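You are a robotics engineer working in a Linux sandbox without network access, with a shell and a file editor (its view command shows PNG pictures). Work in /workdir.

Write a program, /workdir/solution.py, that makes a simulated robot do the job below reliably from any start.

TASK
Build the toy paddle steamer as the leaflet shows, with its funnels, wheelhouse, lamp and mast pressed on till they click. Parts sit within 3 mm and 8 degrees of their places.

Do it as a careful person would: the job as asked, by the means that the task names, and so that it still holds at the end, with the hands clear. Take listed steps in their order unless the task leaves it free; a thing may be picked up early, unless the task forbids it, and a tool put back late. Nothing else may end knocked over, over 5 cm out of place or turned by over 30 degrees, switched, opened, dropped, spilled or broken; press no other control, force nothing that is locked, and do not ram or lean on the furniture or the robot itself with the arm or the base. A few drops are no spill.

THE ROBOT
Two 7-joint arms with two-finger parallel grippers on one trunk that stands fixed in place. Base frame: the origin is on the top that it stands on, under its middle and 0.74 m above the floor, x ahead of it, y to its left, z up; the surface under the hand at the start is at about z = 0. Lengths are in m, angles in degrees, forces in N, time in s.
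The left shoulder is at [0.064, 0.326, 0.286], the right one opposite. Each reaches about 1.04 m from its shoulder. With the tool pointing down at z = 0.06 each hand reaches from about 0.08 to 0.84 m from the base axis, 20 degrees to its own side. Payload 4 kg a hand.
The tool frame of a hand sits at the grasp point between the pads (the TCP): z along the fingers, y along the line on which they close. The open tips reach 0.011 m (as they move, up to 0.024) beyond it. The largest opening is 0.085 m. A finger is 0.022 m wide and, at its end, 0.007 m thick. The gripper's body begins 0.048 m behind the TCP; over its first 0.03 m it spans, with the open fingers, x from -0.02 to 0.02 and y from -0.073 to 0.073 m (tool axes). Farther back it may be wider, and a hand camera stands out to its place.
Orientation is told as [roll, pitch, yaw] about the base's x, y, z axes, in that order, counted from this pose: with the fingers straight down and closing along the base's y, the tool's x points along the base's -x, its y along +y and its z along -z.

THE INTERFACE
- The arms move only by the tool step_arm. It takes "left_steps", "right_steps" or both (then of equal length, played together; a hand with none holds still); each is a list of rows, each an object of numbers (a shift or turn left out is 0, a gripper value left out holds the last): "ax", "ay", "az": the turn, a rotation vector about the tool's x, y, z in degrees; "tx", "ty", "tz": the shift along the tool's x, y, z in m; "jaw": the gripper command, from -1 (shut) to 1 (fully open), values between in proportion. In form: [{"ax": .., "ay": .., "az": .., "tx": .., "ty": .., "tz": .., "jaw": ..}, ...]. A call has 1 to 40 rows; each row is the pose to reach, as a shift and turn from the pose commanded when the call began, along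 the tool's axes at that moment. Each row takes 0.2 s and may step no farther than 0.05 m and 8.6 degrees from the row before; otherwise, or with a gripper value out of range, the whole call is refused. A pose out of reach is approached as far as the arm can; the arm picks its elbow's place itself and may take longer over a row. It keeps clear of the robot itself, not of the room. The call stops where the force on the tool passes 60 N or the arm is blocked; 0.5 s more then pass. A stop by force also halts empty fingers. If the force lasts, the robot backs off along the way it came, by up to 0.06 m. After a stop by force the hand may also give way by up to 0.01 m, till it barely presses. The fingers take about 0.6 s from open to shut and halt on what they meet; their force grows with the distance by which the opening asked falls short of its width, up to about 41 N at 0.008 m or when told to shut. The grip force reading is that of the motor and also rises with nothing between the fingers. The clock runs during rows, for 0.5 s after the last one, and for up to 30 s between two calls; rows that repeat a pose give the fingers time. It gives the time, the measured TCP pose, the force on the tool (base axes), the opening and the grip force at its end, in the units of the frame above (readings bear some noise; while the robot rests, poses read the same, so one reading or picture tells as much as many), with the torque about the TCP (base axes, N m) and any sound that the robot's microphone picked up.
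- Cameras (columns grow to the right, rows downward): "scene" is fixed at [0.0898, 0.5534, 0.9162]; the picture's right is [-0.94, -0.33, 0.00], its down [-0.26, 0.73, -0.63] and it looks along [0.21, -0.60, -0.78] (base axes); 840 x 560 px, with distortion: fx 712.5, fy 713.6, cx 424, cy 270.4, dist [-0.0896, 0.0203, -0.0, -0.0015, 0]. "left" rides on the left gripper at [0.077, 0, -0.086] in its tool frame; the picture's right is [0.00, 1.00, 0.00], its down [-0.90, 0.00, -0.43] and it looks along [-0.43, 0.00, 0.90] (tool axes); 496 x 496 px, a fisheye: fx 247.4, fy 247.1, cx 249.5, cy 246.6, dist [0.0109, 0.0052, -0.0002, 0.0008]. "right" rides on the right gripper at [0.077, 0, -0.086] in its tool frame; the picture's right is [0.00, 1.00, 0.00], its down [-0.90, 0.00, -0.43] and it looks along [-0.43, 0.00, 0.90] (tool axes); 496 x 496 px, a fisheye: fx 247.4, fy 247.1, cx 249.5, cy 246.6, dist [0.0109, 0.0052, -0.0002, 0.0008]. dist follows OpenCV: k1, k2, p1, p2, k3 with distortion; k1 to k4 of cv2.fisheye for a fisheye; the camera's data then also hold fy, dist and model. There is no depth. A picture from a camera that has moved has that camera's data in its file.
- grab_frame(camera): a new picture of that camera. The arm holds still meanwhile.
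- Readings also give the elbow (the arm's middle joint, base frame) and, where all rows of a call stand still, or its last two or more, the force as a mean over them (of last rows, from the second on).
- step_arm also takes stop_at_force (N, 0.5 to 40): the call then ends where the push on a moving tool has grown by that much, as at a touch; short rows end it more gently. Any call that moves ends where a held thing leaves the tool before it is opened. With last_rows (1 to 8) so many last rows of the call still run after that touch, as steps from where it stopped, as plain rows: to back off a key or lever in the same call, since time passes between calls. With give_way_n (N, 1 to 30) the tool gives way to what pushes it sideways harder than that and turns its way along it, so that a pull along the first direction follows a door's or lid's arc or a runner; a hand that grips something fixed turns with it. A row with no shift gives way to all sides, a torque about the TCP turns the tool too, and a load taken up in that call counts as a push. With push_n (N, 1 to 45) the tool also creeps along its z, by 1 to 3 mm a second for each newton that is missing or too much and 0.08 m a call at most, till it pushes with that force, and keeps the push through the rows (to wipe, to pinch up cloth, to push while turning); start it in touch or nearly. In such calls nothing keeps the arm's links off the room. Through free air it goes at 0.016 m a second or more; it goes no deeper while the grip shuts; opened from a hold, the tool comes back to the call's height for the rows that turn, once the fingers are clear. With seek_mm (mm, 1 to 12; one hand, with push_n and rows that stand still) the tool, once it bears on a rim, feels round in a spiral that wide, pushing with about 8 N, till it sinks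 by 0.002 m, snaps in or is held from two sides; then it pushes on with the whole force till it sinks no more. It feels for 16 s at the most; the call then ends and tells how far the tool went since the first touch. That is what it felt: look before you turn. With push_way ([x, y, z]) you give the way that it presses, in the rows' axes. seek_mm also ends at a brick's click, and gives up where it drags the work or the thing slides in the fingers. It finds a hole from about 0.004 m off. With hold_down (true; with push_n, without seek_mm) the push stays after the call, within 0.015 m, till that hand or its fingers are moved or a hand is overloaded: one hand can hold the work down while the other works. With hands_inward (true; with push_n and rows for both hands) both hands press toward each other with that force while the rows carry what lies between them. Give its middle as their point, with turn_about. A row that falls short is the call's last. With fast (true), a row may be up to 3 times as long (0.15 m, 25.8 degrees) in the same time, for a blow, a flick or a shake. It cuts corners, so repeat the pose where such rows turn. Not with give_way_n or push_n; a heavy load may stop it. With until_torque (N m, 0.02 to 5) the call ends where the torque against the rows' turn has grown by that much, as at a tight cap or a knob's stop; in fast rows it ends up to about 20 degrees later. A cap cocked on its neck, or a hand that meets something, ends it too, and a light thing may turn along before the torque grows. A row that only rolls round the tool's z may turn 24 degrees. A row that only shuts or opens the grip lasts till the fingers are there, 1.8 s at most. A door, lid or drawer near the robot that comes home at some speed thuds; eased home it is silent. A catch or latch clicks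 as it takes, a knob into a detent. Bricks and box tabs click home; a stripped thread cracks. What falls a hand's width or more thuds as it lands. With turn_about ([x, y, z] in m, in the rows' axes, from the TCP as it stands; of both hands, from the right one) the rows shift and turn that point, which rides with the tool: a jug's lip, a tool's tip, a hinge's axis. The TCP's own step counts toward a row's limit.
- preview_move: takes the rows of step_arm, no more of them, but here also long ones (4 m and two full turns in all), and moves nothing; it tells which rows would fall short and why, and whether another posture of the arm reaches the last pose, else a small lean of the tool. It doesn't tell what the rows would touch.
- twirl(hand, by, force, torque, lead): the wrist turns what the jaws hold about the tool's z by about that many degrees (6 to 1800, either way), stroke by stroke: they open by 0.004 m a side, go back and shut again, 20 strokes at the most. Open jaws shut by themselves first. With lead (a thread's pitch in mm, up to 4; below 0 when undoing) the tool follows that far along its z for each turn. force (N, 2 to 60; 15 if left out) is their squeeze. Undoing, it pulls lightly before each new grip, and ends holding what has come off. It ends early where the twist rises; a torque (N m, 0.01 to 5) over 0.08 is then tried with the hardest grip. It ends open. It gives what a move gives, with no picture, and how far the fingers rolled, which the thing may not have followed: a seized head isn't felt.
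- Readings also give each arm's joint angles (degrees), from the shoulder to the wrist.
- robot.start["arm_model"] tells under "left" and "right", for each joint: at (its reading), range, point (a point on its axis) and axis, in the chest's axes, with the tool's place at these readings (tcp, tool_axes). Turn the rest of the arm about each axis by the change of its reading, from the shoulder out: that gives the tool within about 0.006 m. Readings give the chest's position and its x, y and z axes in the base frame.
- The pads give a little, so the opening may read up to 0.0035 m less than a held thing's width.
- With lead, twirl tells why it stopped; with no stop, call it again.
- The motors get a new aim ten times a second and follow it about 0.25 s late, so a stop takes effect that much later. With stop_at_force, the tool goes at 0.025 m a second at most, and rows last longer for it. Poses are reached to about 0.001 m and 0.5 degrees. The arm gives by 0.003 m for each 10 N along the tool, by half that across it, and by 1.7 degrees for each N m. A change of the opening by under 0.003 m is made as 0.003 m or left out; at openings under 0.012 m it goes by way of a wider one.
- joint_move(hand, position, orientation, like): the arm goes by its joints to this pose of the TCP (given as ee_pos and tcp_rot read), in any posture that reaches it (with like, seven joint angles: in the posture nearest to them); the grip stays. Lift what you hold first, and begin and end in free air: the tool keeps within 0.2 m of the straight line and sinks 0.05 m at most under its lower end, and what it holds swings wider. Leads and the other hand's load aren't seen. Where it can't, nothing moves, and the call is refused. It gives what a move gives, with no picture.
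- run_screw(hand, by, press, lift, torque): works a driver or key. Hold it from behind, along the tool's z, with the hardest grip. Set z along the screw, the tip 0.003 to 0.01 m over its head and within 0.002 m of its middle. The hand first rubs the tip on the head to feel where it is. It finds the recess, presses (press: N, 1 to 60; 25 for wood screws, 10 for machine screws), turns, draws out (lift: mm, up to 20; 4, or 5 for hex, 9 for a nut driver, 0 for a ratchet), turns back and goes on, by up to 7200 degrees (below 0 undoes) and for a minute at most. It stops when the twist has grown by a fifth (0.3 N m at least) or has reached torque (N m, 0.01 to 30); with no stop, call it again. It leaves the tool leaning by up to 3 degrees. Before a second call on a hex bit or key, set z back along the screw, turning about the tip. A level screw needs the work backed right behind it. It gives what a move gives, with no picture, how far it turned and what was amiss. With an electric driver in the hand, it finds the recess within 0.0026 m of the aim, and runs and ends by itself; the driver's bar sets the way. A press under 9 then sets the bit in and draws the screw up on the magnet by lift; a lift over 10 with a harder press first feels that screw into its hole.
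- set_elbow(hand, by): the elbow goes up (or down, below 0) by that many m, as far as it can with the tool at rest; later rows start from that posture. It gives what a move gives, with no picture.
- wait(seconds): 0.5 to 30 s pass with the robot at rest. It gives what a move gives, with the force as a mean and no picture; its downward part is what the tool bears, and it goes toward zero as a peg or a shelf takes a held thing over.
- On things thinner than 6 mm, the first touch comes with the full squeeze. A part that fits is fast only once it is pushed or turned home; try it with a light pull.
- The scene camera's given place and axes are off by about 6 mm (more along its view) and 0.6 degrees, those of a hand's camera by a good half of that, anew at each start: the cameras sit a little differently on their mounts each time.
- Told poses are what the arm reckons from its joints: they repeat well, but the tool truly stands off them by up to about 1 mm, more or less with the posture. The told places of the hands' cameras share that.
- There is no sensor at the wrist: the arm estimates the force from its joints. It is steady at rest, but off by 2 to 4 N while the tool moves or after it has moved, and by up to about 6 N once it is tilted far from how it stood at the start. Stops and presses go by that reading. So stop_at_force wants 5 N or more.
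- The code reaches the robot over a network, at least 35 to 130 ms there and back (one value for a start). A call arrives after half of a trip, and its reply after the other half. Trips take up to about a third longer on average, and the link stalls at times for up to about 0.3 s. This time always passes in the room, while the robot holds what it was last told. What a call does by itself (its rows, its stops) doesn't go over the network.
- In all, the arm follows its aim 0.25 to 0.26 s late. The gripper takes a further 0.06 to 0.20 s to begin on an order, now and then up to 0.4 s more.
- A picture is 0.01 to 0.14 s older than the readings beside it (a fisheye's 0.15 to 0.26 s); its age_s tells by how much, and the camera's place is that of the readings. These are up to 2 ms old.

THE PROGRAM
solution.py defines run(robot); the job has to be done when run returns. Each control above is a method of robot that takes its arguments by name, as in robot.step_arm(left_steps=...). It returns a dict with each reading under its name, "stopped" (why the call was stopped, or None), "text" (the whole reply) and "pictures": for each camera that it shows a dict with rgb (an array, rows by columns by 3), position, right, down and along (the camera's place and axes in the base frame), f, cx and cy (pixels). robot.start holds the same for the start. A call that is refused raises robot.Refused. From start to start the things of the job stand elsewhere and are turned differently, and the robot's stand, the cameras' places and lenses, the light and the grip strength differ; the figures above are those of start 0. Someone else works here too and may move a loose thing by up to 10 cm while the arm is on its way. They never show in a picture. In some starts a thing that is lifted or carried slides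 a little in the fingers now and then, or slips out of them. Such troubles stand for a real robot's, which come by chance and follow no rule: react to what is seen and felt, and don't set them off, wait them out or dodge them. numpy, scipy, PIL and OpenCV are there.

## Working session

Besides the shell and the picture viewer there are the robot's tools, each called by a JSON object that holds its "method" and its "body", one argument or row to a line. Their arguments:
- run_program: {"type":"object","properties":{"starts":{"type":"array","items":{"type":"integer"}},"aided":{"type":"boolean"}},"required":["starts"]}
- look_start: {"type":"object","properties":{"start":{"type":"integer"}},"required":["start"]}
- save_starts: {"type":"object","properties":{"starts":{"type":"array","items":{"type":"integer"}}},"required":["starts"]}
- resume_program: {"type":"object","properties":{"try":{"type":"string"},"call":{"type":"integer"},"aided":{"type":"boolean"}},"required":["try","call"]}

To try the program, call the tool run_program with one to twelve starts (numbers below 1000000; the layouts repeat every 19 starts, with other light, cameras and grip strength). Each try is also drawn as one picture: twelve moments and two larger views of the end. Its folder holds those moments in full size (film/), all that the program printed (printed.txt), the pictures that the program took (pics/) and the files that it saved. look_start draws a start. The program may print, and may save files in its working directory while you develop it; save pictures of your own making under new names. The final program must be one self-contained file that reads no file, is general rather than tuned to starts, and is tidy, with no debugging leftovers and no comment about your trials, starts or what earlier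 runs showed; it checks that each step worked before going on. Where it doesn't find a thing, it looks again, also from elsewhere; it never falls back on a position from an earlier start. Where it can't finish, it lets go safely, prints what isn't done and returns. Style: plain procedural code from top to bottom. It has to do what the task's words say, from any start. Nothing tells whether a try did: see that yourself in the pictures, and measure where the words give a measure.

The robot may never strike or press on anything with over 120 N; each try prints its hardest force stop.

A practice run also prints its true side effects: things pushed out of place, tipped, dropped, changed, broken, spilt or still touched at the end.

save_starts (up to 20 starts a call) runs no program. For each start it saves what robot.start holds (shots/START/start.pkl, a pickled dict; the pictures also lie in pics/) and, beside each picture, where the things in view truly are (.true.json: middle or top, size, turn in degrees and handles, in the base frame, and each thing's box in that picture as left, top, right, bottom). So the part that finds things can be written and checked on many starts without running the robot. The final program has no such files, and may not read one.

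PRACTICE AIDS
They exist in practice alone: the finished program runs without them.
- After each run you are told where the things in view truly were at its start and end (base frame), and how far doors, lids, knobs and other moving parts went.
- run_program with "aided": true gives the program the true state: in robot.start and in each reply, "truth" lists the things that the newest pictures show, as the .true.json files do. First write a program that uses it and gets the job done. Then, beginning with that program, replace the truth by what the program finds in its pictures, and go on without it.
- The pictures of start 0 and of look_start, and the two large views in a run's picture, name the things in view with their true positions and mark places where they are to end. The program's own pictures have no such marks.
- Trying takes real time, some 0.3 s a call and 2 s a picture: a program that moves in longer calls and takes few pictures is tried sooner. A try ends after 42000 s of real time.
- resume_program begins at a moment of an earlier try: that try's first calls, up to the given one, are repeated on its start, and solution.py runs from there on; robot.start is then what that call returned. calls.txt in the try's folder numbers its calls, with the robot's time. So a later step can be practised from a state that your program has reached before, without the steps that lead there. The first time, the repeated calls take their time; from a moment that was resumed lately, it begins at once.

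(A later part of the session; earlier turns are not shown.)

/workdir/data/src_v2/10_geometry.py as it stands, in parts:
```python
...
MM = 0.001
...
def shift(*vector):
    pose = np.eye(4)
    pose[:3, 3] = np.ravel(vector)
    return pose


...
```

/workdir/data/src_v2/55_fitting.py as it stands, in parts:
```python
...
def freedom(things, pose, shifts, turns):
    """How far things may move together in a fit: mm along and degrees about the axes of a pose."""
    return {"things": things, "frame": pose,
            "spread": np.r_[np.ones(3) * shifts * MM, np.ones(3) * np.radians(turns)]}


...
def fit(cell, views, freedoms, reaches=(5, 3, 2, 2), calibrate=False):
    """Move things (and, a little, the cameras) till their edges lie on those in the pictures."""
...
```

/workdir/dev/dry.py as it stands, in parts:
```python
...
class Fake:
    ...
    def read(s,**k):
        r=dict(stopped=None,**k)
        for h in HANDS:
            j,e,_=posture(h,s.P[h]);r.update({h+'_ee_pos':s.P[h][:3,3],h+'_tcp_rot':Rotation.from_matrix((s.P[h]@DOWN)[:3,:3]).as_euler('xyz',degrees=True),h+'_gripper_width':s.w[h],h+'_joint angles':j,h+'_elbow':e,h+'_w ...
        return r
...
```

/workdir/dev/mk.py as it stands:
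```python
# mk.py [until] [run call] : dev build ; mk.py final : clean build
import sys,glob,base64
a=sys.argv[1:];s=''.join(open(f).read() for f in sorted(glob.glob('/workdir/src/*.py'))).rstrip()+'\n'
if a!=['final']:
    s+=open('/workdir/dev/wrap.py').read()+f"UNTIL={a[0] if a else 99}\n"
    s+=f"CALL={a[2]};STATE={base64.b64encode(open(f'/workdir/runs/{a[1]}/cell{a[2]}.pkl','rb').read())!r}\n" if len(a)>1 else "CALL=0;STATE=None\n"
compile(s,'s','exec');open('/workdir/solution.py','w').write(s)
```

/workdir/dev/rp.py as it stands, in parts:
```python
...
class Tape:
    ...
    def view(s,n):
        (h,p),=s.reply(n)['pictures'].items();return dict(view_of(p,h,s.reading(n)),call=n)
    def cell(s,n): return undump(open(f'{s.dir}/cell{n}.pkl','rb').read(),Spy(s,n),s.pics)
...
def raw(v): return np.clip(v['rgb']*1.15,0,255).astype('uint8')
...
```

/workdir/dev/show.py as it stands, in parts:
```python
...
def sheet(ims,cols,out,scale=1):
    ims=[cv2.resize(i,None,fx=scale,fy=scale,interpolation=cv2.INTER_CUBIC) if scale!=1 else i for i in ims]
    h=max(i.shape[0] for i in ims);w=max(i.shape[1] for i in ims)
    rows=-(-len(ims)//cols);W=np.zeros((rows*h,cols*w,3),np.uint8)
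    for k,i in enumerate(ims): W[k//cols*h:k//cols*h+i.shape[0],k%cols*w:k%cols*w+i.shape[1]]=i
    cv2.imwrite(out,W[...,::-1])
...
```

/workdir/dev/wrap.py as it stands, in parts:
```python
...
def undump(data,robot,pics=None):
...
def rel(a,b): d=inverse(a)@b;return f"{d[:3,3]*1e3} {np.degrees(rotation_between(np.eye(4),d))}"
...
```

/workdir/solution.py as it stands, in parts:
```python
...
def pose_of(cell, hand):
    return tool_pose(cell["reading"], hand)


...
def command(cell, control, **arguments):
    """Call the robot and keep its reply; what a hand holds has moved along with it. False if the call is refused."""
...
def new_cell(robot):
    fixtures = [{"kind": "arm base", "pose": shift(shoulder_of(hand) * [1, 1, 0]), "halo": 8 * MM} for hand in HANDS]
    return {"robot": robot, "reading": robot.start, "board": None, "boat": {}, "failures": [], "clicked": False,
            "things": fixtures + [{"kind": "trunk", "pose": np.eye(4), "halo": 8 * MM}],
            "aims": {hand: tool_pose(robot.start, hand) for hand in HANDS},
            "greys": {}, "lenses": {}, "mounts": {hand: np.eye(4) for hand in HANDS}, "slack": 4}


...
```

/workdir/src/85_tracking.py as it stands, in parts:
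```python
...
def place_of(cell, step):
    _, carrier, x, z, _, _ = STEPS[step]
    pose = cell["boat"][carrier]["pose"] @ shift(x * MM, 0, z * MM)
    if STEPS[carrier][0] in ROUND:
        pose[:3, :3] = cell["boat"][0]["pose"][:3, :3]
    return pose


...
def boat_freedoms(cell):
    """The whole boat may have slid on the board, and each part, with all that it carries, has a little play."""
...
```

```bash
cd /workdir && cat > /tmp/v.py <<'E'
exec(open('/workdir/dev/rp.py').read())
T=Tape('017_start114',0)
sheet([raw(T.view(k)) for k in (86,93,96)],3,'pics/a.png')
E
python /tmp/v.py; for s in 108 109 113 115 116; do echo == $s; awk '/^STEP 16 /,/^STEP 17 /' runs/017_start$s/printed.txt | awk '/held/{f=1} f' | cut -c1-170; done
```

```text
== 108
  held True 0.77 hull [-0.1  0.5  0. ] [ 0. -0. -0.] slid [-1.5  0.2  0.4] [0.2 2.3 0. ] off [ 0.1  0.5 21. ] [-0.1 -2.4  0. ]
    516 1223s/2602 r down 8 [ 307.5 -133.   133.6] F [2. 2. 0.] w10.0 el9
    517 1225s/2607 r down 4 [ 307.2 -132.9  126.4] F [0. 1. 4.] w10.0 el9
  short 0.2
    518 1226s/2622 r press 6 [ 307.4 -133.6  122.1] F [-3. -4. 26.] w10.0 el9 {'heard': 'snap'}
    520 1228s/2642 r press 1 [ 308.2 -133.2  121.1] F [ 1.  0. 10.] w10.0 el9
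    526 1233s/2678 r true_up 3 [ 307.5 -133.1  121.2] F [ 3. -1.  6.] w10.0 el9
    531 1237s/2701 r true_up 2 [ 305.5 -133.   121.5] F [ 3. -2.  6.] w10.0 el9
  aside [130.8  -0.1] yaws [-90.2, -90.4, -89.8]
    536 1241s/2723 r set_fingers 1 [ 305.  -132.9  121.5] F [0. 1. 1.] w15.2 el9
    537 1242s/2725 r rise 4 [ 303.3 -132.3  169.2] F [-0. -0. -1.] w15.2 el6
  seen mast True True 0.75 hull [-0.2 -0.5 -0. ] [ 0.  -0.   0.3] off [-0.7  0.2 -1.2] [ 0.1 -0.8 -0. ]
STEP 17 flag call 541 MB 274
== 109
  held True 0.75 hull [-0.2 -0.2  0. ] [-0.  0. -0.] slid [-1.3  0.6  0.5] [-0.5  1.9 -0.6] off [-0.5 -0.6 22.2] [-1.4 -1.3  0. ]
    419 959s/2092 r down 8 [ 357.1 -132.4  133.4] F [-1. -0.  0.] w10.0 el17
    420 960s/2097 r down 4 [ 357.6 -132.4  126.6] F [-2. -3.  4.] w10.0 el17
  short 0.4
    421 962s/2109 r press 6 [ 358.1 -133.   123.5] F [-4. -6. 28.] w10.0 el17 {'heard': 'snap'}
    423 964s/2120 r press 1 [ 358.6 -132.5  123.5] F [-1. -2. 10.] w10.0 el17
    425 966s/2131 r press 1 [ 358.7 -132.3  123.7] F [ 1. -1.  3.] w10.0 el17
  aside [130.7   0.3] yaws [-88.8, -88.6, -87.4]
    431 970s/2150 r set_fingers 1 [ 357.6 -132.2  122.7] F [0. 0. 1.] w15.2 el16
    432 972s/2151 r rise 4 [ 357.2 -132.3  171.4] F [-0. -2.  1.] w15.5 el13
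  seen mast True True 0.83 hull [-0.2 -0.   0. ] [0. 0. 0.] off [ 0.2  0.1 -0.1] [-0.3 -0.3 -0. ]
STEP 17 flag call 436 MB 258
== 113
  held True 0.72 hull [-0.2 -0.3  0. ] [0.  0.  0.2] slid [-2.3 -0.   1. ] [0.1 2.6 0.1] off [-0.3  0.3 21.1] [-0.3 -2.6 -0. ]
    508 1172s/2659 r down 8 [ 311.3 -132.1  135.3] F [-0.  2.  1.] w10.0 el3
    509 1173s/2665 r down 4 [ 311.9 -132.   127.3] F [-1.  2.  2.] w10.0 el4
  short 0.2
    510 1175s/2681 r press 6 [ 314.8 -130.3  123.1] F [-2. -1. 25.] w9.6 el3
    511 1177s/2699 r press 6 [ 314.7 -130.6  110. ] F [-1. -3. 34.] w10.0 el3
    512 1178s/2709 r press 0 [ 313.  -132.1  107.1] F [-2. -2. 31.] w10.0 el4 {'heard': 'snap'}
    513 1179s/2718 r press 1 [ 312.9 -131.8  107.3] F [ 1.  0. 10.] w10.0 el3
    519 1184s/2764 r true_up 5 [ 309.4 -131.7  107.2] F [ 1. -1.  7.] w10.0 el4
    524 1188s/2796 r true_up 2 [ 307.  -131.9  107.3] F [-1.  1.  8.] w10.0 el4
  aside [130.8  -0.5] yaws [-89.4, -89.8, -91.2]
    529 1193s/2830 r set_fingers 1 [ 306.7 -131.9  107.4] F [-2.  2. -0.] w15.6 el4
    530 1195s/2832 r rise 4 [ 305.7 -132.5  155.2] F [-1.  3.  0.] w15.6 el4
  seen mast True True 0.81 hull [-0.2  0.   0. ] [0.  0.  0.1] off [-1.   0.5 -1.4] [-0.1 -0.2  0. ]
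STEP 17 flag call 534 MB 273
== 115
  held True 0.7 hull [-0.2  0.3 -0. ] [0.  0.  0.1] slid [-0.7 -0.2  0. ] [-0.2  1.8 -0.5] off [ 0.4  0.1 22.4] [-1.  -1.4  0. ]
    605 1369s/2986 r down 8 [ 356.7 -131.6  133. ] F [-1.  1.  1.] w9.9 el3
    606 1370s/2991 r down 4 [ 357.5 -131.3  125.6] F [-3.  0.  5.] w9.9 el2
  short 0.6
    607 1372s/3002 r press 6 [ 358.2 -131.5  122.8] F [-7. -6. 29.] w9.9 el3 {'heard': 'snap'}
    609 1374s/3015 r press 1 [ 358.8 -131.1  122.8] F [-1.  0.  7.] w9.9 el2
    615 1378s/3050 r true_up 2 [ 358.1 -131.4  122.9] F [0. 0. 5.] w9.9 el3
    620 1382s/3079 r true_up 2 [ 356.9 -131.3  122.9] F [1. 1. 4.] w9.9 el2
  aside [130.7  -0.2] yaws [-89.1, -89.5, -89.1]
    625 1386s/3107 r set_fingers 1 [ 356.1 -131.2  122.9] F [-1.  2. -0.] w15.2 el3
    626 1388s/3108 r rise 4 [ 355.2 -131.1  169.6] F [-2.  1. -2.] w15.2 el1
  seen mast True True 0.75 hull [-0.1  0.1 -0. ] [0. 0. 0.] off [ 0.1 -0.3 -0.2] [-0.3 -0.5  0. ]
STEP 17 flag call 630 MB 287
== 116
  held True 0.79 hull [-0.3  0.4  0. ] [-0.   0.  -0.1] slid [-1.   0.5  0.4] [ 0.2  1.5 -0.7] off [ 0.4  0.  21.7] [ 0.3 -1.3  0. ]
    468 1018s/2370 r down 8 [ 306.2 -133.1  133.8] F [-0.  1. -3.] w10.0 el19
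    469 1020s/2375 r down 4 [ 307.1 -132.6  126.5] F [0. 0. 1.] w10.0 el20
  short 0.3
    470 1022s/2393 r press 6 [ 307.6 -133.   121.4] F [-3. -6. 26.] w10.0 el20 {'heard': 'snap'}
    472 1023s/2411 r press 1 [ 308.3 -132.9  120.6] F [ 0. -3.  4.] w10.0 el20
    478 1028s/2440 r true_up 3 [ 306.4 -132.6  120.9] F [3. 0. 2.] w10.0 el20
  aside [130.6   0.6] yaws [-89.9, -89.7, -89.0]
    483 1032s/2460 r set_fingers 1 [ 306.1 -132.6  120.8] F [ 1.  1. -3.] w15.1 el20
    484 1034s/2461 r rise 4 [ 304.9 -132.6  168.7] F [ 0.  3. -4.] w15.1 el17
  seen mast True True 0.79 hull [-0.2 -0.3  0. ] [-0.   0.   0.2] off [ 0.1 -0.  -0.6] [ 0.1 -0.7  0. ]
STEP 17 flag call 488 MB 287
```

View /workdir/pics/a.png

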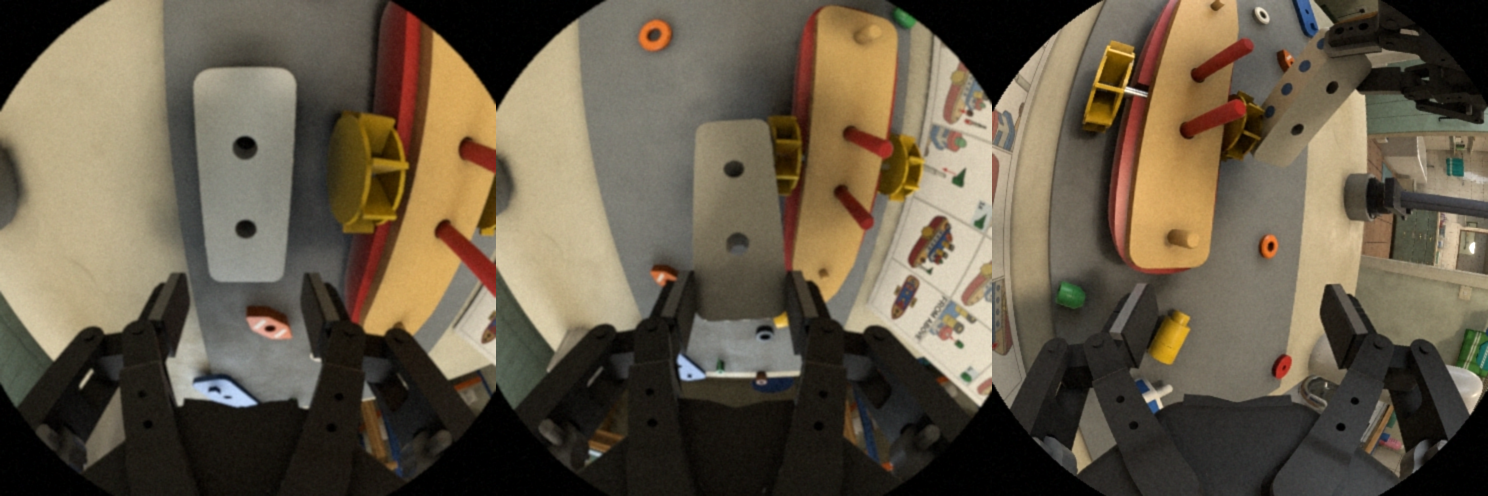

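```bash
cd /workdir && cat > dev/ax2.py <<'E'
exec(open('/workdir/dev/rp.py').read())
for run in sys.argv[1:]:
    T=Tape(run,0);ns=sorted(int(re.findall(r'cell(\d+)',f)[0]) for f in glob.glob(T.dir+'/cell*.pkl'))
    a,b=ns[-2:];print(run)
    L=open(T.dir+'/printed.txt').read().split('STEP 16')[1];n0=int(re.findall(r'(\d+) \S+ . down',L)[0])
    ks=[k for k in sorted(T.pics) if n0<k<=b]
    for kk in zip(ks[::2],ks[1::2]):
        views=[T.view(k) for k in kk];res=[]
        for y0 in (-3,0,3):
            c=undump(open(f'{T.dir}/cell{b}.pkl','rb').read(),None,None)
            ax=c['boat'][1];fr=boat_freedoms(c);ax['pose']=ax['pose']@shift(0,y0*MM,0);h0=c['boat'][0]['pose']
            fit(c,views,[freedom(list(c['boat'].values()),h0,(0,0,5),(4,4,0))]+fr+[freedom([ax],ax['pose'],(0,3,0),0)],(8,5,3,2,2))
            res.append((ax['matched'],(inverse(c['boat'][0]['pose'])@ax['pose'])[1,3]*1e3,rel(h0,c['boat'][0]['pose']),(inverse(c['boat'][0]['pose'])@place_of(c,16))[1,3]*1e3))
        print('  ',kk,f"axle {max(res)[1]:.1f}",max(res)[2],f"aside {max(res)[3]:.1f}",flush=True)
E
export OMP_NUM_THREADS=1; (python dev/ax2.py 017_start108 017_start109 017_start110 017_start111 017_start112 > /tmp/a1 &  python dev/ax2.py 017_start113 017_start114 017_start115 017_start116 017_start117 > /tmp/a2; wait; cat /tmp/a1 /tmp/a2)
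cat > /tmp/v.py <<'E'
exec(open('/workdir/dev/rp.py').read())
T=Tape('017_start113',0)
ks=[k for k in sorted(T.pics) if 500<k<534];print(ks)
sheet([raw(T.view(k)) for k in (507,516,521,526,531,533)],3,'pics/a.png')
E
python /tmp/v.py
```

```text
017_start108
   (523, 525) axle -2.2 [-0.2  1.5  1.5] [ 0.4  0.4 -0. ] aside 1.9
   (528, 530) axle -2.2 [-0.4  1.3  1.6] [ 0.6  0.4 -0.1] aside 1.3
   (533, 535) axle -2.4 [-0.4  1.4  1.5] [ 0.5  0.4 -0.3] aside 0.0
   (539, 541) axle -2.3 [-0.6  1.3  1.3] [ 0.5  0.5 -0.4] aside -0.6
017_start109
   (428, 430) axle -0.1 [-0.2  0.2  1.3] [0.1 0.3 0. ] aside 0.3
   (434, 436) axle -0.2 [-0.3  0.1  1. ] [ 0.1  0.2 -0. ] aside 0.5
017_start110
   (469, 471) axle -2.6 [-0.2  0.5  1.1] [0.4 0.3 0. ] aside 1.0
   (474, 476) axle -2.5 [-0.3  0.5  1. ] [ 0.4  0.3 -0. ] aside 0.8
   (479, 481) axle -2.7 [-0.4  0.5  0.9] [ 0.5  0.3 -0.1] aside 0.3
   (485, 487) axle -2.8 [-0.2  0.5  0.6] [ 0.3  0.2 -0.1] aside -0.5
017_start111
   (562, 564) axle -2.9 [-0.2  1.   1.1] [ 0.3  0.4 -0. ] aside 1.1
   (567, 569) axle -2.9 [-0.3  0.9  1.1] [ 0.3  0.3 -0.1] aside 1.1
   (572, 574) axle -2.9 [-0.4  1.   1.2] [ 0.4  0.4 -0.1] aside -0.3
   (578, 580) axle -2.9 [-0.5  1.   1.2] [ 0.3  0.4 -0.2] aside -0.7
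017_start112
   (495, 497) axle -2.9 [-0.7  1.3  1.3] [ 0.4  0.5 -0.3] aside 0.3
   (501, 503) axle -3.1 [-0.6  1.5  1.2] [ 0.5  0.5 -0.4] aside 0.1
017_start113
   (516, 518) axle -4.2 [-0.   0.4  1.8] [ 0.2  0.5 -0.1] aside 1.2
   (521, 523) axle -4.8 [-0.4  1.   1.5] [ 0.4  0.5 -0.3] aside 1.4
   (526, 528) axle -4.9 [-0.2  0.8  1.3] [ 0.2  0.4 -0.4] aside -0.6
   (532, 534) axle -4.8 [-0.5  0.9  1.1] [ 0.3  0.4 -0.3] aside -1.1
017_start114
   (508, 510) axle 2.8 [0.1 0.1 1.3] [ 0.2  0.1 -0.1] aside -1.1
   (513, 515) axle 2.8 [-0.   0.   1.4] [ 0.2  0.1 -0.1] aside -1.0
   (518, 520) axle 2.9 [-0.   0.2  1.3] [ 0.1  0.1 -0. ] aside -0.4
   (524, 526) axle 2.9 [0.1 0.1 1.2] [0.1 0.  0. ] aside -0.6
017_start115
   (612, 614) axle 0.4 [-0.   0.1  1.4] [0.2 0.2 0.1] aside 1.4
   (617, 619) axle 0.4 [-0.1  0.2  1.4] [0.3 0.2 0.1] aside 1.1
   (622, 624) axle 0.3 [-0.1  0.1  1.2] [0.2 0.2 0. ] aside -0.3
   (628, 630) axle 0.2 [-0.3  0.2  1.3] [0.3 0.2 0. ] aside -0.6
017_start116
   (475, 477) axle -2.5 [-0.3  0.9  1.3] [ 0.4  0.4 -0.2] aside 2.2
   (480, 482) axle -2.5 [-0.3  0.9  1.2] [ 0.3  0.4 -0.2] aside 0.5
   (486, 488) axle -2.4 [-0.4  1.1  1. ] [ 0.4  0.4 -0.3] aside 0.1
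017_start117
   (649, 651) axle -1.8 [-0.3  0.5  1.8] [ 0.5  0.5 -0.2] aside 0.5
   (655, 657) axle -1.7 [-0.4  0.5  1.4] [ 0.4  0.3 -0.1] aside 0.2
[504, 507, 516, 518, 521, 523, 526, 528, 532]Traceback (most recent call last):
  File "/tmp/v.py", line 4, in <module>
    sheet([raw(T.view(k)) for k in (507,516,521,526,531,533)],3,'pics/a.png')
               ~~~~~~^^^
  File "<string>", line 18, in view
ValueError: not enough values to unpack (expected 1, got 0)
```

View /workdir/pics/a.png

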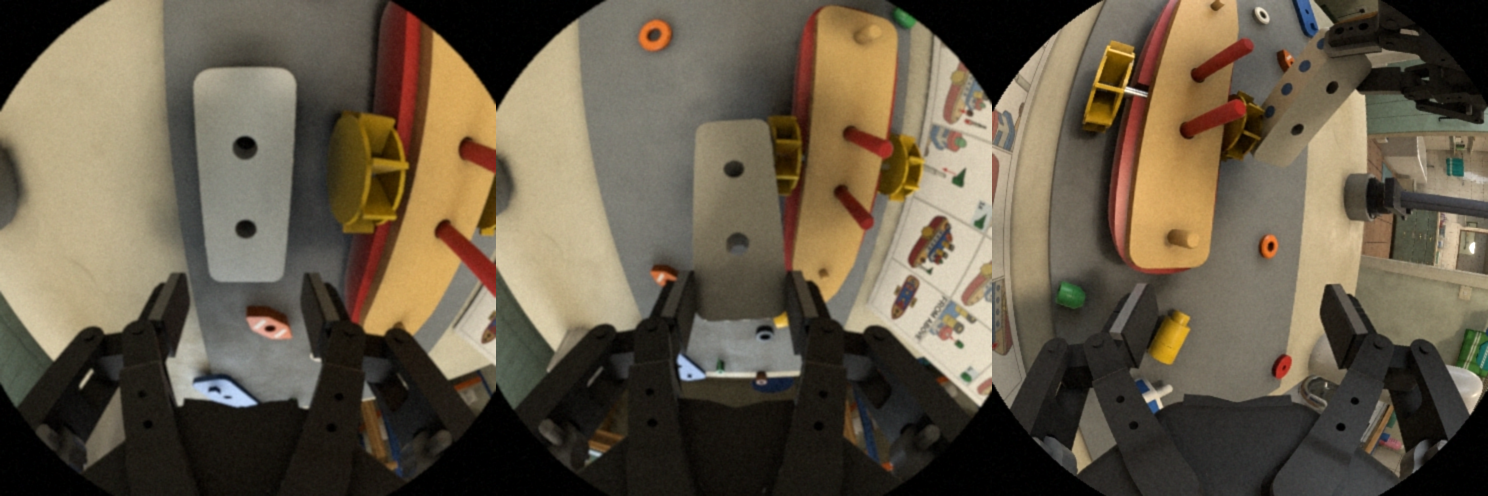

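```bash
cd /workdir && awk '/^STEP 12 /,/^STEP 13 /' runs/017_start117/printed.txt | cut -c1-200 | grep -v -E "^ +(37[5-9]|38[0-9]|39[0-9]|40[0-9]) " | head -90
```

```text
STEP 12 lamp call 314 MB 257
  plan lamp (7.4, 'left', 0.006, 30, 60) 3.9s
    315 678s/1665 l raise_elbow 0 [425.4 176.9 103.8] F [ 3. -0. -2.] w84.7 el55
    316 686s/1672 l travel 40 [489.1 296.7  69. ] F [ 3. -1. -4.] w28.6 el145
  close 318 True 0.82 [495.2 283.5  17.1] moved [ 0.2 -2.7  0. ] [-1.4 -0.8  0. ]
  plan lamp (6.6, 'left', 0.006, 17, 75) 4.0s
    319 698s/1708 l take 3 [492.2 292.3  61.5] F [ 0.  0. -1.] w28.6 el73
    320 700s/1709 l take 5 [491.6 292.3  37.1] F [ 2. -0. -1.] w28.6 el76
    321 701s/1714 l set_fingers 1 [491.8 292.4  38.3] F [ 2.  0. -0.] w15.6 el76
    322 703s/1718 l rise 3 [491.9 293.1  63.7] F [ 1. -2. -2.] w15.6 el73
    323 707s/1726 r park 19 [ 380.2 -472.9  239. ] F [-1.  2. -1.] w55.8 el94
    324 712s/1736 l travel 22 [335.1 -68.9 164.7] F [ 2. -0.  1.] w15.6 el15
  held True 1.02 hull [ 1.4 -3.3  0. ] [-0. -0. -0.] slid [-2.6  0.2  3.6] [-0.  -0.5 -0.1] off [-6.9 -0.1 19.2] [ 0.1  0.4 -0. ]
    329 718s/1749 l line_up 1 [328.7 -71.4 163.6] F [ 4.  2. -2.] w15.6 el13
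  held True 1.0 hull [-0.1 -0.3 -0. ] [-0. -0.  0.] slid [ 0.2 -0.   0.3] [0.1 0.  0.1] off [-0.4 -0.6 17.5] [-0.1 -0.2 -0. ]
    334 725s/1766 l down 7 [328.6 -71.7 156.7] F [3. 0. 4.] w15.6 el13 {'stopped': 'stopped in row 6 (left hand): the force on the tool changed by as much as was asked; the commanded pose now li'}
  short 10.8
    335 726s/1768 l rise 1 [328.2 -71.8 161.1] F [ 2. -0.  1.] w15.6 el13
    336 727s/1771 r park 4 [ 380.7 -472.7  239.5] F [-0. -1.  0.] w55.1 el80
    337 730s/1775 r park 9 [ 235.2 -632.9  239.9] F [ 1. -1. -2.] w55.8 el94
    338 732s/1778 l travel 4 [327.9 -72.7 163. ] F [3. 0. 2.] w15.6 el61
  held True 1.0 hull [-0.1  0.  -0. ] [ 0.  -0.   0.1] slid [0.4 0.5 0.1] [-0.   0.4  0. ] off [ 0.8 -0.7 16.8] [ 0.  -0.2 -0. ]
    345 742s/1808 l down 7 [328.9 -73.3 156.2] F [4. 0. 1.] w15.6 el63 {'stopped': 'stopped in row 7 (left hand): the force on the tool changed by as much as was asked; the commanded pose now li'}
  short 10.2
    346 743s/1811 l rise 1 [328.9 -72.8 160.7] F [ 5. -1.  1.] w15.6 el62
    347 749s/1822 l park 26 [237.3 634.4 239.8] F [ 3.  1. -1.] w15.6 el68
    348 751s/1826 r park 9 [ 380.6 -472.2  239.1] F [ 0. -1. -1.] w55.8 el53
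    349 754s/1830 r park 9 [ 234.2 -633.1  240.3] F [ 1. -2.  0.] w55.8 el76
    350 759s/1840 l travel 25 [327.2 -66.5 171.9] F [3. 3. 0.] w15.6 el62 {'left hand out of reach, approached as far as the arm can': 'row 22 (row 22: the arm would meet the other arm; short by 0.007
  !start_afresh
    351 767s/1854 l park 36 [235.7 633.4 241.3] F [1. 0. 0.] w15.6 el25
    352 768s/1857 r park 4 [ 235.1 -633.2  240. ] F [ 0. -2. -1.] w55.1 el67
    353 771s/1862 r park 9 [ 380.6 -472.1  239.3] F [ 2. -3. -0.] w55.1 el37
    354 773s/1865 r park 9 [ 233.8 -633.6  240.2] F [ 1. -3. -1.] w55.8 el60
    355 782s/1881 l travel 39 [335.8 -65.6 173.7] F [3. 2. 2.] w15.6 el54 {'left hand out of reach, approached as far as the arm can': 'row 37 (row 37: the arm would meet the other arm; short by 0.01 
  !start_afresh
    356 789s/1895 l park 34 [234.5 633.2 240.7] F [ 2.  1. -1.] w15.3 el22
    357 790s/1897 r park 3 [ 235.4 -632.5  239.9] F [-0. -2.  1.] w55.1 el55
    358 793s/1902 r park 9 [ 379.8 -472.   239.9] F [-0. -3. -1.] w55.1 el28
    359 796s/1906 r park 9 [ 234.5 -633.2  240.3] F [ 1. -1. -0.] w55.1 el51
    360 804s/1920 l travel 38 [336.  -66.5 175.3] F [3. 2. 2.] w15.3 el54 {'left hand out of reach, approached as far as the arm can': 'row 36 (row 36: the arm would meet the other arm; short by 0.01 
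  !start_afresh
    361 811s/1934 l park 33 [234.1 633.2 241.5] F [ 4.  0. -0.] w15.3 el29
    362 812s/1936 r park 3 [ 235.  -633.1  240.1] F [ 1. -1. -1.] w55.8 el47
    363 815s/1940 r park 9 [ 380.2 -472.   239.2] F [-0. -3.  1.] w55.1 el22
    364 818s/1946 r park 9 [ 235.7 -632.7  239.9] F [-1. -0. -1.] w55.8 el44
    365 826s/1960 l travel 38 [335.3 -66.1 172.8] F [2. 1. 0.] w15.3 el40 {'left hand out of reach, approached as far as the arm can': 'row 36 (row 36: the arm would meet the other arm; short by 0.009
  !start_afresh
    366 834s/1974 l park 33 [232.3 632.7 242.2] F [ 2.  1. -1.] w15.0 el27
    367 835s/1975 r park 3 [ 235.3 -633.5  239.6] F [ 0. -1. -2.] w55.8 el42
    368 838s/1981 r park 9 [ 378.8 -473.1  239.7] F [-0. -1. -1.] w55.8 el17
    369 841s/1987 r park 9 [ 236.1 -633.   239.1] F [-0. -2. -1.] w55.1 el36
    370 847s/1997 l travel 37 [483.2 282.4 206.8] F [1. 2. 1.] w0.0 el5 {'stopped': 'stopped in row 24 (left hand): the held thing left the tool; the commanded pose is now the measured one', 'heard': 
    371 848s/1999 l set_fingers 1 [483.6 282.6 207.1] F [ 0.  2. -0.] w20.7 el5
    372 849s/2000 l rise 4 [483.2 282.2 257. ] F [1. 0. 0.] w20.7 el6
  !forget lamp
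  !survey_again
    373 854s/2004 l travel 18 [535.1 369.6 270.1] F [-0.  1. -0.] w84.7 el51
  !forget mast
  found 12s lamp 0.92 [416 358   8] 90; mast 0.81 [ 457 -280   50] 0
  plan lamp (7.15, 'left', 0.006, 22, 68) 4.6s
    410 931s/2135 l travel 10 [417.2 369.7  60.3] F [ 0.  2. -1.] w28.6 el52
  close 412 True 0.83 [416.7 357.9   8. ] moved [-0.   0.4  0.3] [1.1 0.  0. ]
  plan lamp (7.2, 'left', 0.006, 30, 60) 4.3s
    413 944s/2164 l take 2 [418.3 371.2  50. ] F [ 4. -0. -3.] w28.6 el48
    414 946s/2165 l take 5 [418.4 371.2  27.5] F [ 4. -0. -1.] w28.6 el46
    415 947s/2167 l set_fingers 1 [418.5 371.1  27.2] F [ 4. -0. -1.] w16.0 el47
    416 948s/2169 l rise 3 [418.1 371.1  52.6] F [ 2.  1. -2.] w16.0 el48
    417 952s/2175 r park 17 [ 379.4 -472.8  240.3] F [-0. -1.  1.] w85.3 el59
    418 958s/2184 l travel 21 [336.8 -64.3 168. ] F [ 3.  1. -1.] w16.0 el101
    421 970s/2204 r look_across 40 [ 499.2 -132.1  146.1] F [ 2. -1.  0.] w85.3 el6
    422 972s/2207 r look_across 8 [484.3 -55.9 123.8] F [ 2.  1. -1.] w85.3 el14
  held True 0.73 hull [ 0.2 -0.4 -0. ] [-0.  -0.  -0.3] slid [-0.8  0.4  0.5] [0.1 3.1 1.2] off [-2.2  0.5 16. ] [-1.   3.3  0. ]
    425 975s/2213 l line_up 1 [335.8 -63.6 170. ] F [ 3.  1. -1.] w16.0 el94
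  held True 0.73 hull [ 0.1  0.  -0. ] [0. 0. 0.] slid [0.3 0.2 0. ] [0.  0.  0.9] off [-0.1  0.2 17.1] [-1.   0.2  0. ]
    430 983s/2232 l down 7 [336.6 -63.2 157.8] F [ 4. -0.  0.] w16.0 el98
    431 984s/2239 l down 3 [336.2 -63.4 154.2] F [3. 1. 5.] w16.0 el100
  short 1.3
    432 986s/2248 l press 6 [336.7 -64.4 151. ] F [ 0.  0. 30.] w15.6 el103 {'heard': 'snap'}
    434 988s/2257 l press 1 [336.9 -63.9 151.7] F [ 3. -1.  9.] w15.6 el102
    436 990s/2266 l press 1 [336.7 -63.7 151.9] F [3. 1. 5.] w15.6 el101
    438 993s/2276 l set_fingers 1 [336.5 -63.6 152. ] F [3. 1. 0.] w20.4 el101
    439 994s/2278 l rise 4 [336.2 -63.1 199.5] F [ 3.  0. -1.] w20.4 el90
  seen lamp True True 0.84 hull [-0.   0.2 -0. ] [-0. -0.  0.] off [-0.   0.   0.2] [-0.4  1.  -0. ]
STEP 13 orange ring call 443 MB 279
```

```bash
cd /workdir && awk '/^STEP 9 /,/^STEP 10 /' runs/017_start111/printed.txt | cut -c1-200 | grep -v -E "^ +(2[5-7][0-9]|28[0-4]|29[7-9]|3[0-2][0-9]) " | head -80
```

```text
STEP 9 wheelhouse call 226 MB 257
  plan wheelhouse (5.45, 'left', 0.006, 53, 38) 0.3s
    227 508s/1347 l travel 29 [453.4 254.7  81.9] F [0. 1. 3.] w46.4 el19
  close 229 True 0.65 [445.2 254.9  24. ] moved [ 0.3 -0.3 -0.3] [0.2 0.2 0.6]
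  plan wheelhouse (4.93, 'left', 0.006, 53, 38) 0.1s
    230 518s/1363 l take 2 [453.6 254.6  72.2] F [1. 0. 2.] w46.4 el19
    231 521s/1366 l take 8 [454.2 253.9  35.5] F [0. 1. 3.] w46.4 el18
    232 522s/1369 l set_fingers 1 [454.3 253.8  35.8] F [0. 1. 3.] w34.0 el18
    233 523s/1371 l rise 3 [454.5 254.2  60.7] F [ 2. -0.  2.] w34.0 el18
    234 528s/1378 r park 20 [ 379.3 -472.4  239.6] F [-1.  2.  1.] w85.1 el54
    235 529s/1381 l travel 31 [455.1 254.4 190.1] F [2. 2. 2.] w34.0 el21 {'left hand out of reach, approached as far as the arm can': 'row 4 (row 4: joint 6 at its end (1 is at the shoulder); short b
  !start_afresh
    236 532s/1385 r park 9 [ 234.4 -634.   240.1] F [-1. -0.  1.] w85.1 el74
    237 532s/1386 l travel 28 [455.9 254.9 193.6] F [2. 1. 1.] w34.0 el21 {'left hand out of reach, approached as far as the arm can': 'row 1 (row 1: joint 6 at its end (1 is at the shoulder); short b
  !start_afresh
    238 534s/1388 r park 4 [ 235.5 -632.9  240.4] F [-1.  2. -0.] w85.1 el67
    239 535s/1390 l travel 28 [456.2 254.8 196.8] F [1. 2. 1.] w34.0 el27 {'left hand out of reach, approached as far as the arm can': 'row 1 (row 1: joint 6 at its end (1 is at the shoulder); short b
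  !start_afresh
    240 536s/1392 r park 4 [ 235.3 -632.8  240.3] F [-1.  1. -0.] w85.1 el61
    241 537s/1393 l travel 28 [456.1 254.3 198.9] F [ 1.  2. -0.] w34.0 el27 {'left hand out of reach, approached as far as the arm can': 'row 1 (row 1: joint 6 at its end (1 is at the shoulder); shor
  !start_afresh
    242 538s/1395 r park 3 [ 234.6 -633.2  241.1] F [-0.  1. -0.] w85.1 el54
    243 539s/1397 l travel 28 [456.5 254.3 203.4] F [1. 0. 0.] w34.0 el23 {'left hand out of reach, approached as far as the arm can': 'row 1 (row 1: joint 6 at its end (1 is at the shoulder); short b
  !start_afresh
    244 540s/1399 r park 3 [ 234.8 -633.4  240.5] F [-1.  0. -1.] w85.1 el51
  !set_down wheelhouse
    245 543s/1403 l travel 8 [454.4 254.1  56.6] F [3. 0. 3.] w34.0 el23
    246 545s/1408 l set_down 9 [454.3 254.4  36. ] F [ 2. -0.  7.] w34.0 el23
    247 547s/1411 l set_fingers 1 [454.2 254.5  35.9] F [ 3. -0.  2.] w39.1 el23
    248 548s/1413 l rise 4 [454.5 254.4  85.2] F [1. 1. 2.] w39.1 el23
  !survey_again
    249 555s/1419 l travel 29 [535.  370.3 268.6] F [ 2. -0.  1.] w85.1 el132
  !forget mast
  found 18s mast 0.65 [ 404 -281   50] 0
  plan wheelhouse (7.33, 'right', 0.006, 8, 83) 0.1s
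    287 641s/1527 r travel 28 [442.7 254.9  83.9] F [-1. -1.  1.] w46.0 el27
  close 289 True 0.9 [445.4 254.3  24. ] moved [-0.  -0.2  0. ] [-0.2  0.  -0.1]
  plan wheelhouse (6.88, 'right', 0.006, 7, 83) 0.1s
    290 647s/1538 r take 2 [443.4 254.4  74. ] F [-2.  1.  2.] w46.0 el31
    291 648s/1540 r take 6 [443.1 254.5  45.3] F [-2.  1.  2.] w46.0 el35
    292 650s/1543 r set_fingers 1 [443.1 254.5  45.4] F [-2.  1.  2.] w34.0 el36
    293 651s/1546 r rise 3 [443.  254.8  70.9] F [-2. -0.  0.] w34.0 el31
    294 656s/1556 r travel 40 [384.7  67.4 104.6] F [-0. -1.  2.] w23.9 el179 {'stopped': 'stopped in row 23 (right hand): the held thing left the tool; the commanded pose is now the measured one'}
    295 657s/1557 r set_fingers 1 [384.5  67.4 104.5] F [-1. -1.  2.] w39.1 el179
    296 659s/1559 r rise 4 [384.7  67.7 154.8] F [-1. -1.  0.] w39.1 el154
  !forget wheelhouse
  !survey_again
    332 725s/1626 r travel 17 [302.  -60.3 199.6] F [-2. -1. -1.] w85.1 el21
  !forget mast
  found 25s wheelhouse 1.04 [331 133  26] 90; mast 0.71 [ 405 -280   50] 0
  plan wheelhouse None 1.2s
  plan wheelhouse None 2.0s
  plan wheelhouse (1.37, 'left', 0.006, 7, 8) 0.4s
    335 760s/1707 r park 16 [ 379.2 -472.4  239.5] F [-1.  0.  0.] w85.1 el19
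    336 769s/1716 l travel 40 [356.6 179.9 112.4] F [ 1. -1.  2.] w42.0 el16
    337 771s/1718 l travel 7 [335.6 146.5  87.6] F [-0.  1.  2.] w42.0 el28
  close 339 True 0.88 [330.7 134.   26. ] moved [-0.3  0.  -0.4] [-0.  -0.2 -0. ]
  plan wheelhouse None 1.2s
  plan wheelhouse None 1.9s
  plan wheelhouse (0.86, 'left', 0.006, 7, 8) 0.3s
    340 781s/1736 l take 2 [335.2 147.2  77.8] F [0. 0. 1.] w42.0 el28
    341 783s/1738 l take 7 [335.7 147.6  46.4] F [-1.  0.  2.] w42.0 el24
    342 784s/1739 l set_fingers 1 [335.6 147.7  46.4] F [-1. -0.  2.] w30.0 el24
    343 785s/1741 l rise 3 [335.7 147.5  71.8] F [-1. -0.  2.] w30.0 el29
  !set_down wheelhouse
    344 787s/1745 l travel 6 [358.6 214.   66.3] F [0. 2. 3.] w30.0 el18
    345 790s/1750 l set_down 9 [359.2 214.3  46.4] F [2. 0. 6.] w30.0 el15
    346 791s/1753 l set_fingers 1 [359.  214.3  46.3] F [ 1. -0.  1.] w35.2 el15
    347 793s/1754 l rise 4 [358.5 214.4  95.8] F [ 2. -2.  2.] w35.2 el22
  plan wheelhouse None 0.6s
  plan wheelhouse (6.11, 'left', 0.006, 30, 60) 1.3s
    348 802s/1767 l travel 31 [351.9 184.6  87.5] F [2. 0. 5.] w42.0 el183
  close 350 True 1.21 [356.1 199.8  26. ] moved [ 0.7 -0.   0.3] [-0.  -0.2  0. ]
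  plan wheelhouse None 0.6s
  plan wheelhouse (3.24, 'left', 0.006, 38, 53) 1.1s
    351 807s/1777 l take 2 [354.9 194.7  77.9] F [ 0. -0.  6.] w42.0 el205
    352 809s/1780 l take 8 [354.6 193.8  42.1] F [ 0. -0.  4.] w42.0 el205
    353 810s/1782 l set_fingers 1 [354.7 193.6  42.2] F [ 0. -0.  4.] w30.0 el204
    354 812s/1785 l rise 3 [354.4 193.7  67.6] F [0. 0. 1.] w30.0 el205
  !set_down wheelhouse
```

```bash
cd /workdir && cp -r src data/src_v3 && cat > dev/e6.py <<'E'

def show(cell, tag):
    r = cell["robot"].grab_frame(camera="left")
    tr = r.get("truth") or []
    if isinstance(tr, dict): tr = tr.get("things", tr)
    out = []
    for t in tr:
        n = t.get("name", "")
        if any(k in n for k in ("axle", "main deck", "mast", "lamp", "lifeboat", "saloon")):
            p = t.get("middle") or t.get("top") or t.get("position")
            out.append(f"{n.split()[-1]} {np.round(np.array(p)*1e3,1)}")
    if tag == "start": print(tr[:2])
    print(tag, np.round(pose_of(cell, "right")[:3, 3] * 1e3, 1), np.round(r["right_tcp_rot"], 1), "F", np.round(r["right_wrist_force"]), cell["reading"].get("heard"), "|", "; ".join(out), flush=True)


def run(robot):
    np.set_printoptions(suppress=True)
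    cell = new_cell(robot)
    show(cell, "start")
    aim = cell["aims"]["right"]
    for i in range(12):
        way = (-pose_of(cell, "right")[2, :3] * 0.001).tolist()
        command(cell, "step_arm", right_steps=[dict(tx=way[0], ty=way[1], tz=way[2])] * 2)
        show(cell, i)
        if cell["clicked"]:
            break
    command(cell, "wait", seconds=1)
    show(cell, "end")
E
python dev/mk.py final; cat dev/e6.py >> solution.py; sed -n 517,519p runs/017_start108/calls.txt | cut -c1-200; grep -n "^ *517" runs/017_start108/calls.txt | cut -c1-200
```

```text
517 1224.6 s step_arm
518 1226.4 s step_arm
519 1227.4 s wait
517:517 1224.6 s step_arm
```

{"method": "resume_program", "body": {
  "try": "017_start108",
  "call": 517,
  "aided": true
}}

```text
start 108: the program crashed; ended at 1225 s after 1 calls; force stops 0; side effects: bt mast is still touched; picture: runs/018_start108/film.png
truly, at the start (base frame, m): paddle wheel axle middle [0.454, 0.284, 0.037], turned -4.0 degrees; main deck middle [0.405, -0.025, 0.025], turned -90.0 degrees; boat saloon middle [0.195, 0.062, 0.022], turned -60.0 degrees; upper deck middle [0.202, -0.316, 0.018], turned 79.0 degrees; funnel top middle [0.159, 0.268, 0.015], turned -170.0 degrees; funnel top middle [0.439, -0.194, 0.015], turned -2.0 degrees; wheelhouse roof middle [0.263, 0.319, 0.014], turned -7.0 degrees; lifeboat middle [0.205, -0.155, 0.016], turned -90.0 degrees; lifebuoy ring middle [0.241, 0.162, 0.014], turned -151.0 degrees; lifebuoy ring middle [0.296, -0.22, 0.014], turned -102.0 degrees; cargo barrel middle [0.531, -0.367, 0.01], turned 17.0 degrees; boat flag middle [0.401, -0.394, 0.01], turned -3.0 degrees; boat funnel middle [0.326, 0.147, 0.021], turned 167.0 degrees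; boat funnel middle [0.368, -0.204, 0.021], turned 78.0 degrees; boat wheelhouse middle [0.355, 0.259, 0.024], turned 162.0 degrees; boat lamp middle [0.129, 0.192, 0.008], turned 106.0 degrees
truly, at the end (base frame, m): paddle wheel axle middle [0.305, -0.004, 0.041], turned -90.0 degrees; main deck middle [0.306, -0.023, 0.065], turned -90.0 degrees; boat saloon middle [0.304, -0.003, 0.072], turned 90.0 degrees; upper deck middle [0.305, -0.004, 0.094], turned -92.0 degrees; funnel top middle [0.304, -0.027, 0.137], turned -61.0 degrees; funnel top middle [0.304, 0.018, 0.137], turned -19.0 degrees; wheelhouse roof middle [0.303, -0.06, 0.125], turned 84.0 degrees; lifeboat middle [0.307, 0.053, 0.101], turned 88.0 degrees; lifebuoy ring middle [0.305, 0.089, 0.064], turned 157.0 degrees; lifebuoy ring middle [0.305, 0.088, 0.073], turned 141.0 degrees; cargo barrel middle [0.306, -0.102, 0.069], turned -70.0 degrees; boat flag middle [0.401, -0.394, 0.01], turned -3.0 degrees; boat funnel middle [0.305, 0.018, 0.117], turned -44.0 degrees; boat funnel middle [0.305, -0.026, 0.117], turned -135.0 degrees; boat wheelhouse middle [0.303, -0.06, 0.116], turned -91.0 degrees; boat lamp middle [0.303, -0.06, 0.139], turned -95.0 degrees
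Traceback (most recent call last):
  File "solution.py", line 1895, in run
    show(cell, "start")
    ~~~~^^^^^^^^^^^^^^^
  File "solution.py", line 1887, in show
    out.append(f"{n.split()[-1]} {np.round(np.array(p)*1e3,1)}")
                                           ~~~~~~~~~~~^~~~
TypeError: unsupported operand type(s) for *: 'NoneType' and 'float'
```

```bash
cd /workdir && f=$(ls shots/0/pics/*true.json | head -1); python -c "
import json;d=json.load(open('$f'));print(type(d));print(json.dumps(d)[:700])"
```

```text
<class 'dict'>
{"time_s": 0.0, "things": [{"name": "paddle wheel axle", "centre": [0.271, 0.216, 0.037], "size": [0.055, 0.12, 0.055], "yaw": 93.0, "tilt": 0, "foot_top_z": [0.009, 0.064], "box": [165, 29, 224, 112]}, {"name": "main deck", "centre": [0.455, -0.025, 0.025], "size": [0.258, 0.058, 0.032], "yaw": -90.0, "tilt": 0, "foot_top_z": [0.009, 0.041], "box": [41, 168, 148, 209]}, {"name": "boat saloon", "centre": [0.25, -0.02, 0.022], "size": [0.12, 0.046, 0.026], "yaw": -90.0, "tilt": 0, "foot_top_z": [0.009, 0.035], "box": [41, 60, 114, 110]}, {"name": "upper deck", "centre": [0.231, -0.327, 0.018], "size": [0.152, 0.054, 0.017], "yaw": 115.0, "tilt": 0, "foot_top_z": [0.009, 0.026], "box": [-26, 7
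```

```bash
cd /workdir && sed -i 's/p = t.get("middle").*/p = t["centre"]/; s/{np.round(np.array(p)\*1e3,1)}")/{np.round(np.array(p)*1e3).astype(int)} t{t['"'"'tilt'"'"']}")/; /if tag == "start"/d' dev/e6.py && python dev/mk.py final; cat dev/e6.py >> solution.py
```

```text
(no output)
```

{"method": "resume_program", "body": {
  "try": "017_start108",
  "call": 517,
  "aided": true
}}

```text
start 108: the program crashed; ended at 1225 s after 1 calls; force stops 0; side effects: bt mast is still touched; picture: runs/019_start108/film.png
truly, at the start (base frame, m): paddle wheel axle middle [0.454, 0.284, 0.037], turned -4.0 degrees; main deck middle [0.405, -0.025, 0.025], turned -90.0 degrees; boat saloon middle [0.195, 0.062, 0.022], turned -60.0 degrees; upper deck middle [0.202, -0.316, 0.018], turned 79.0 degrees; funnel top middle [0.159, 0.268, 0.015], turned -170.0 degrees; funnel top middle [0.439, -0.194, 0.015], turned -2.0 degrees; wheelhouse roof middle [0.263, 0.319, 0.014], turned -7.0 degrees; lifeboat middle [0.205, -0.155, 0.016], turned -90.0 degrees; lifebuoy ring middle [0.241, 0.162, 0.014], turned -151.0 degrees; lifebuoy ring middle [0.296, -0.22, 0.014], turned -102.0 degrees; cargo barrel middle [0.531, -0.367, 0.01], turned 17.0 degrees; boat flag middle [0.401, -0.394, 0.01], turned -3.0 degrees; boat funnel middle [0.326, 0.147, 0.021], turned 167.0 degrees; boat funnel middle [0.368, -0.204, 0.021], turned 78.0 degrees; boat wheelhouse middle [0.355, 0.259, 0.024], turned 162.0 degrees; boat lamp middle [0.129, 0.192, 0.008], turned 106.0 degrees
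truly, at the end (base frame, m): paddle wheel axle middle [0.305, -0.004, 0.041], turned -90.0 degrees; main deck middle [0.306, -0.023, 0.065], turned -90.0 degrees; boat saloon middle [0.304, -0.003, 0.072], turned 90.0 degrees; upper deck middle [0.305, -0.004, 0.094], turned -92.0 degrees; funnel top middle [0.304, -0.027, 0.137], turned -61.0 degrees; funnel top middle [0.304, 0.018, 0.137], turned -19.0 degrees; wheelhouse roof middle [0.303, -0.06, 0.125], turned 84.0 degrees; lifeboat middle [0.307, 0.053, 0.101], turned 88.0 degrees; lifebuoy ring middle [0.305, 0.089, 0.064], turned 157.0 degrees; lifebuoy ring middle [0.305, 0.088, 0.073], turned 141.0 degrees; cargo barrel middle [0.306, -0.102, 0.069], turned -70.0 degrees; boat flag middle [0.401, -0.394, 0.01], turned -3.0 degrees; boat funnel middle [0.305, 0.018, 0.117], turned -44.0 degrees; boat funnel middle [0.305, -0.026, 0.117], turned -135.0 degrees; boat wheelhouse middle [0.303, -0.06, 0.116], turned -91.0 degrees; boat lamp middle [0.303, -0.06, 0.139], turned -95.0 degrees
Traceback (most recent call last):
  File "solution.py", line 1894, in run
    show(cell, "start")
    ~~~~^^^^^^^^^^^^^^^
  File "solution.py", line 1888, in show
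    print(tag, np.round(pose_of(cell, "right")[:3, 3] * 1e3, 1), np.round(r["right_tcp_rot"], 1), "F", np.round(r["right_wrist_force"]), cell["reading"].get("heard"), "|", "; ".join(out), flush=True)
                                                                          ~^^^^^^^^^^^^^^^^^
KeyError: 'right_tcp_rot'
```

```bash
cd /workdir && sed -i 's/r\["right_/cell["reading"]["right_/g' dev/e6.py && python dev/mk.py final; cat dev/e6.py >> solution.py; tail -26 solution.py | head -14
```

```text
def show(cell, tag):
    r = cell["robot"].grab_frame(camera="left")
    tr = r.get("truth") or []
    if isinstance(tr, dict): tr = tr.get("things", tr)
    out = []
    for t in tr:
        n = t.get("name", "")
        if any(k in n for k in ("axle", "main deck", "mast", "lamp", "lifeboat", "saloon")):
            p = t["centre"]
            out.append(f"{n.split()[-1]} {np.round(np.array(p)*1e3).astype(int)} t{t['tilt']}")
    print(tag, np.round(pose_of(cell, "right")[:3, 3] * 1e3, 1), np.round(cell["reading"]["right_tcp_rot"], 1), "F", np.round(cell["reading"]["right_wrist_force"]), cell["reading"].get("heard"), "|", "; ".join(out), flush=True)


def run(robot):
```

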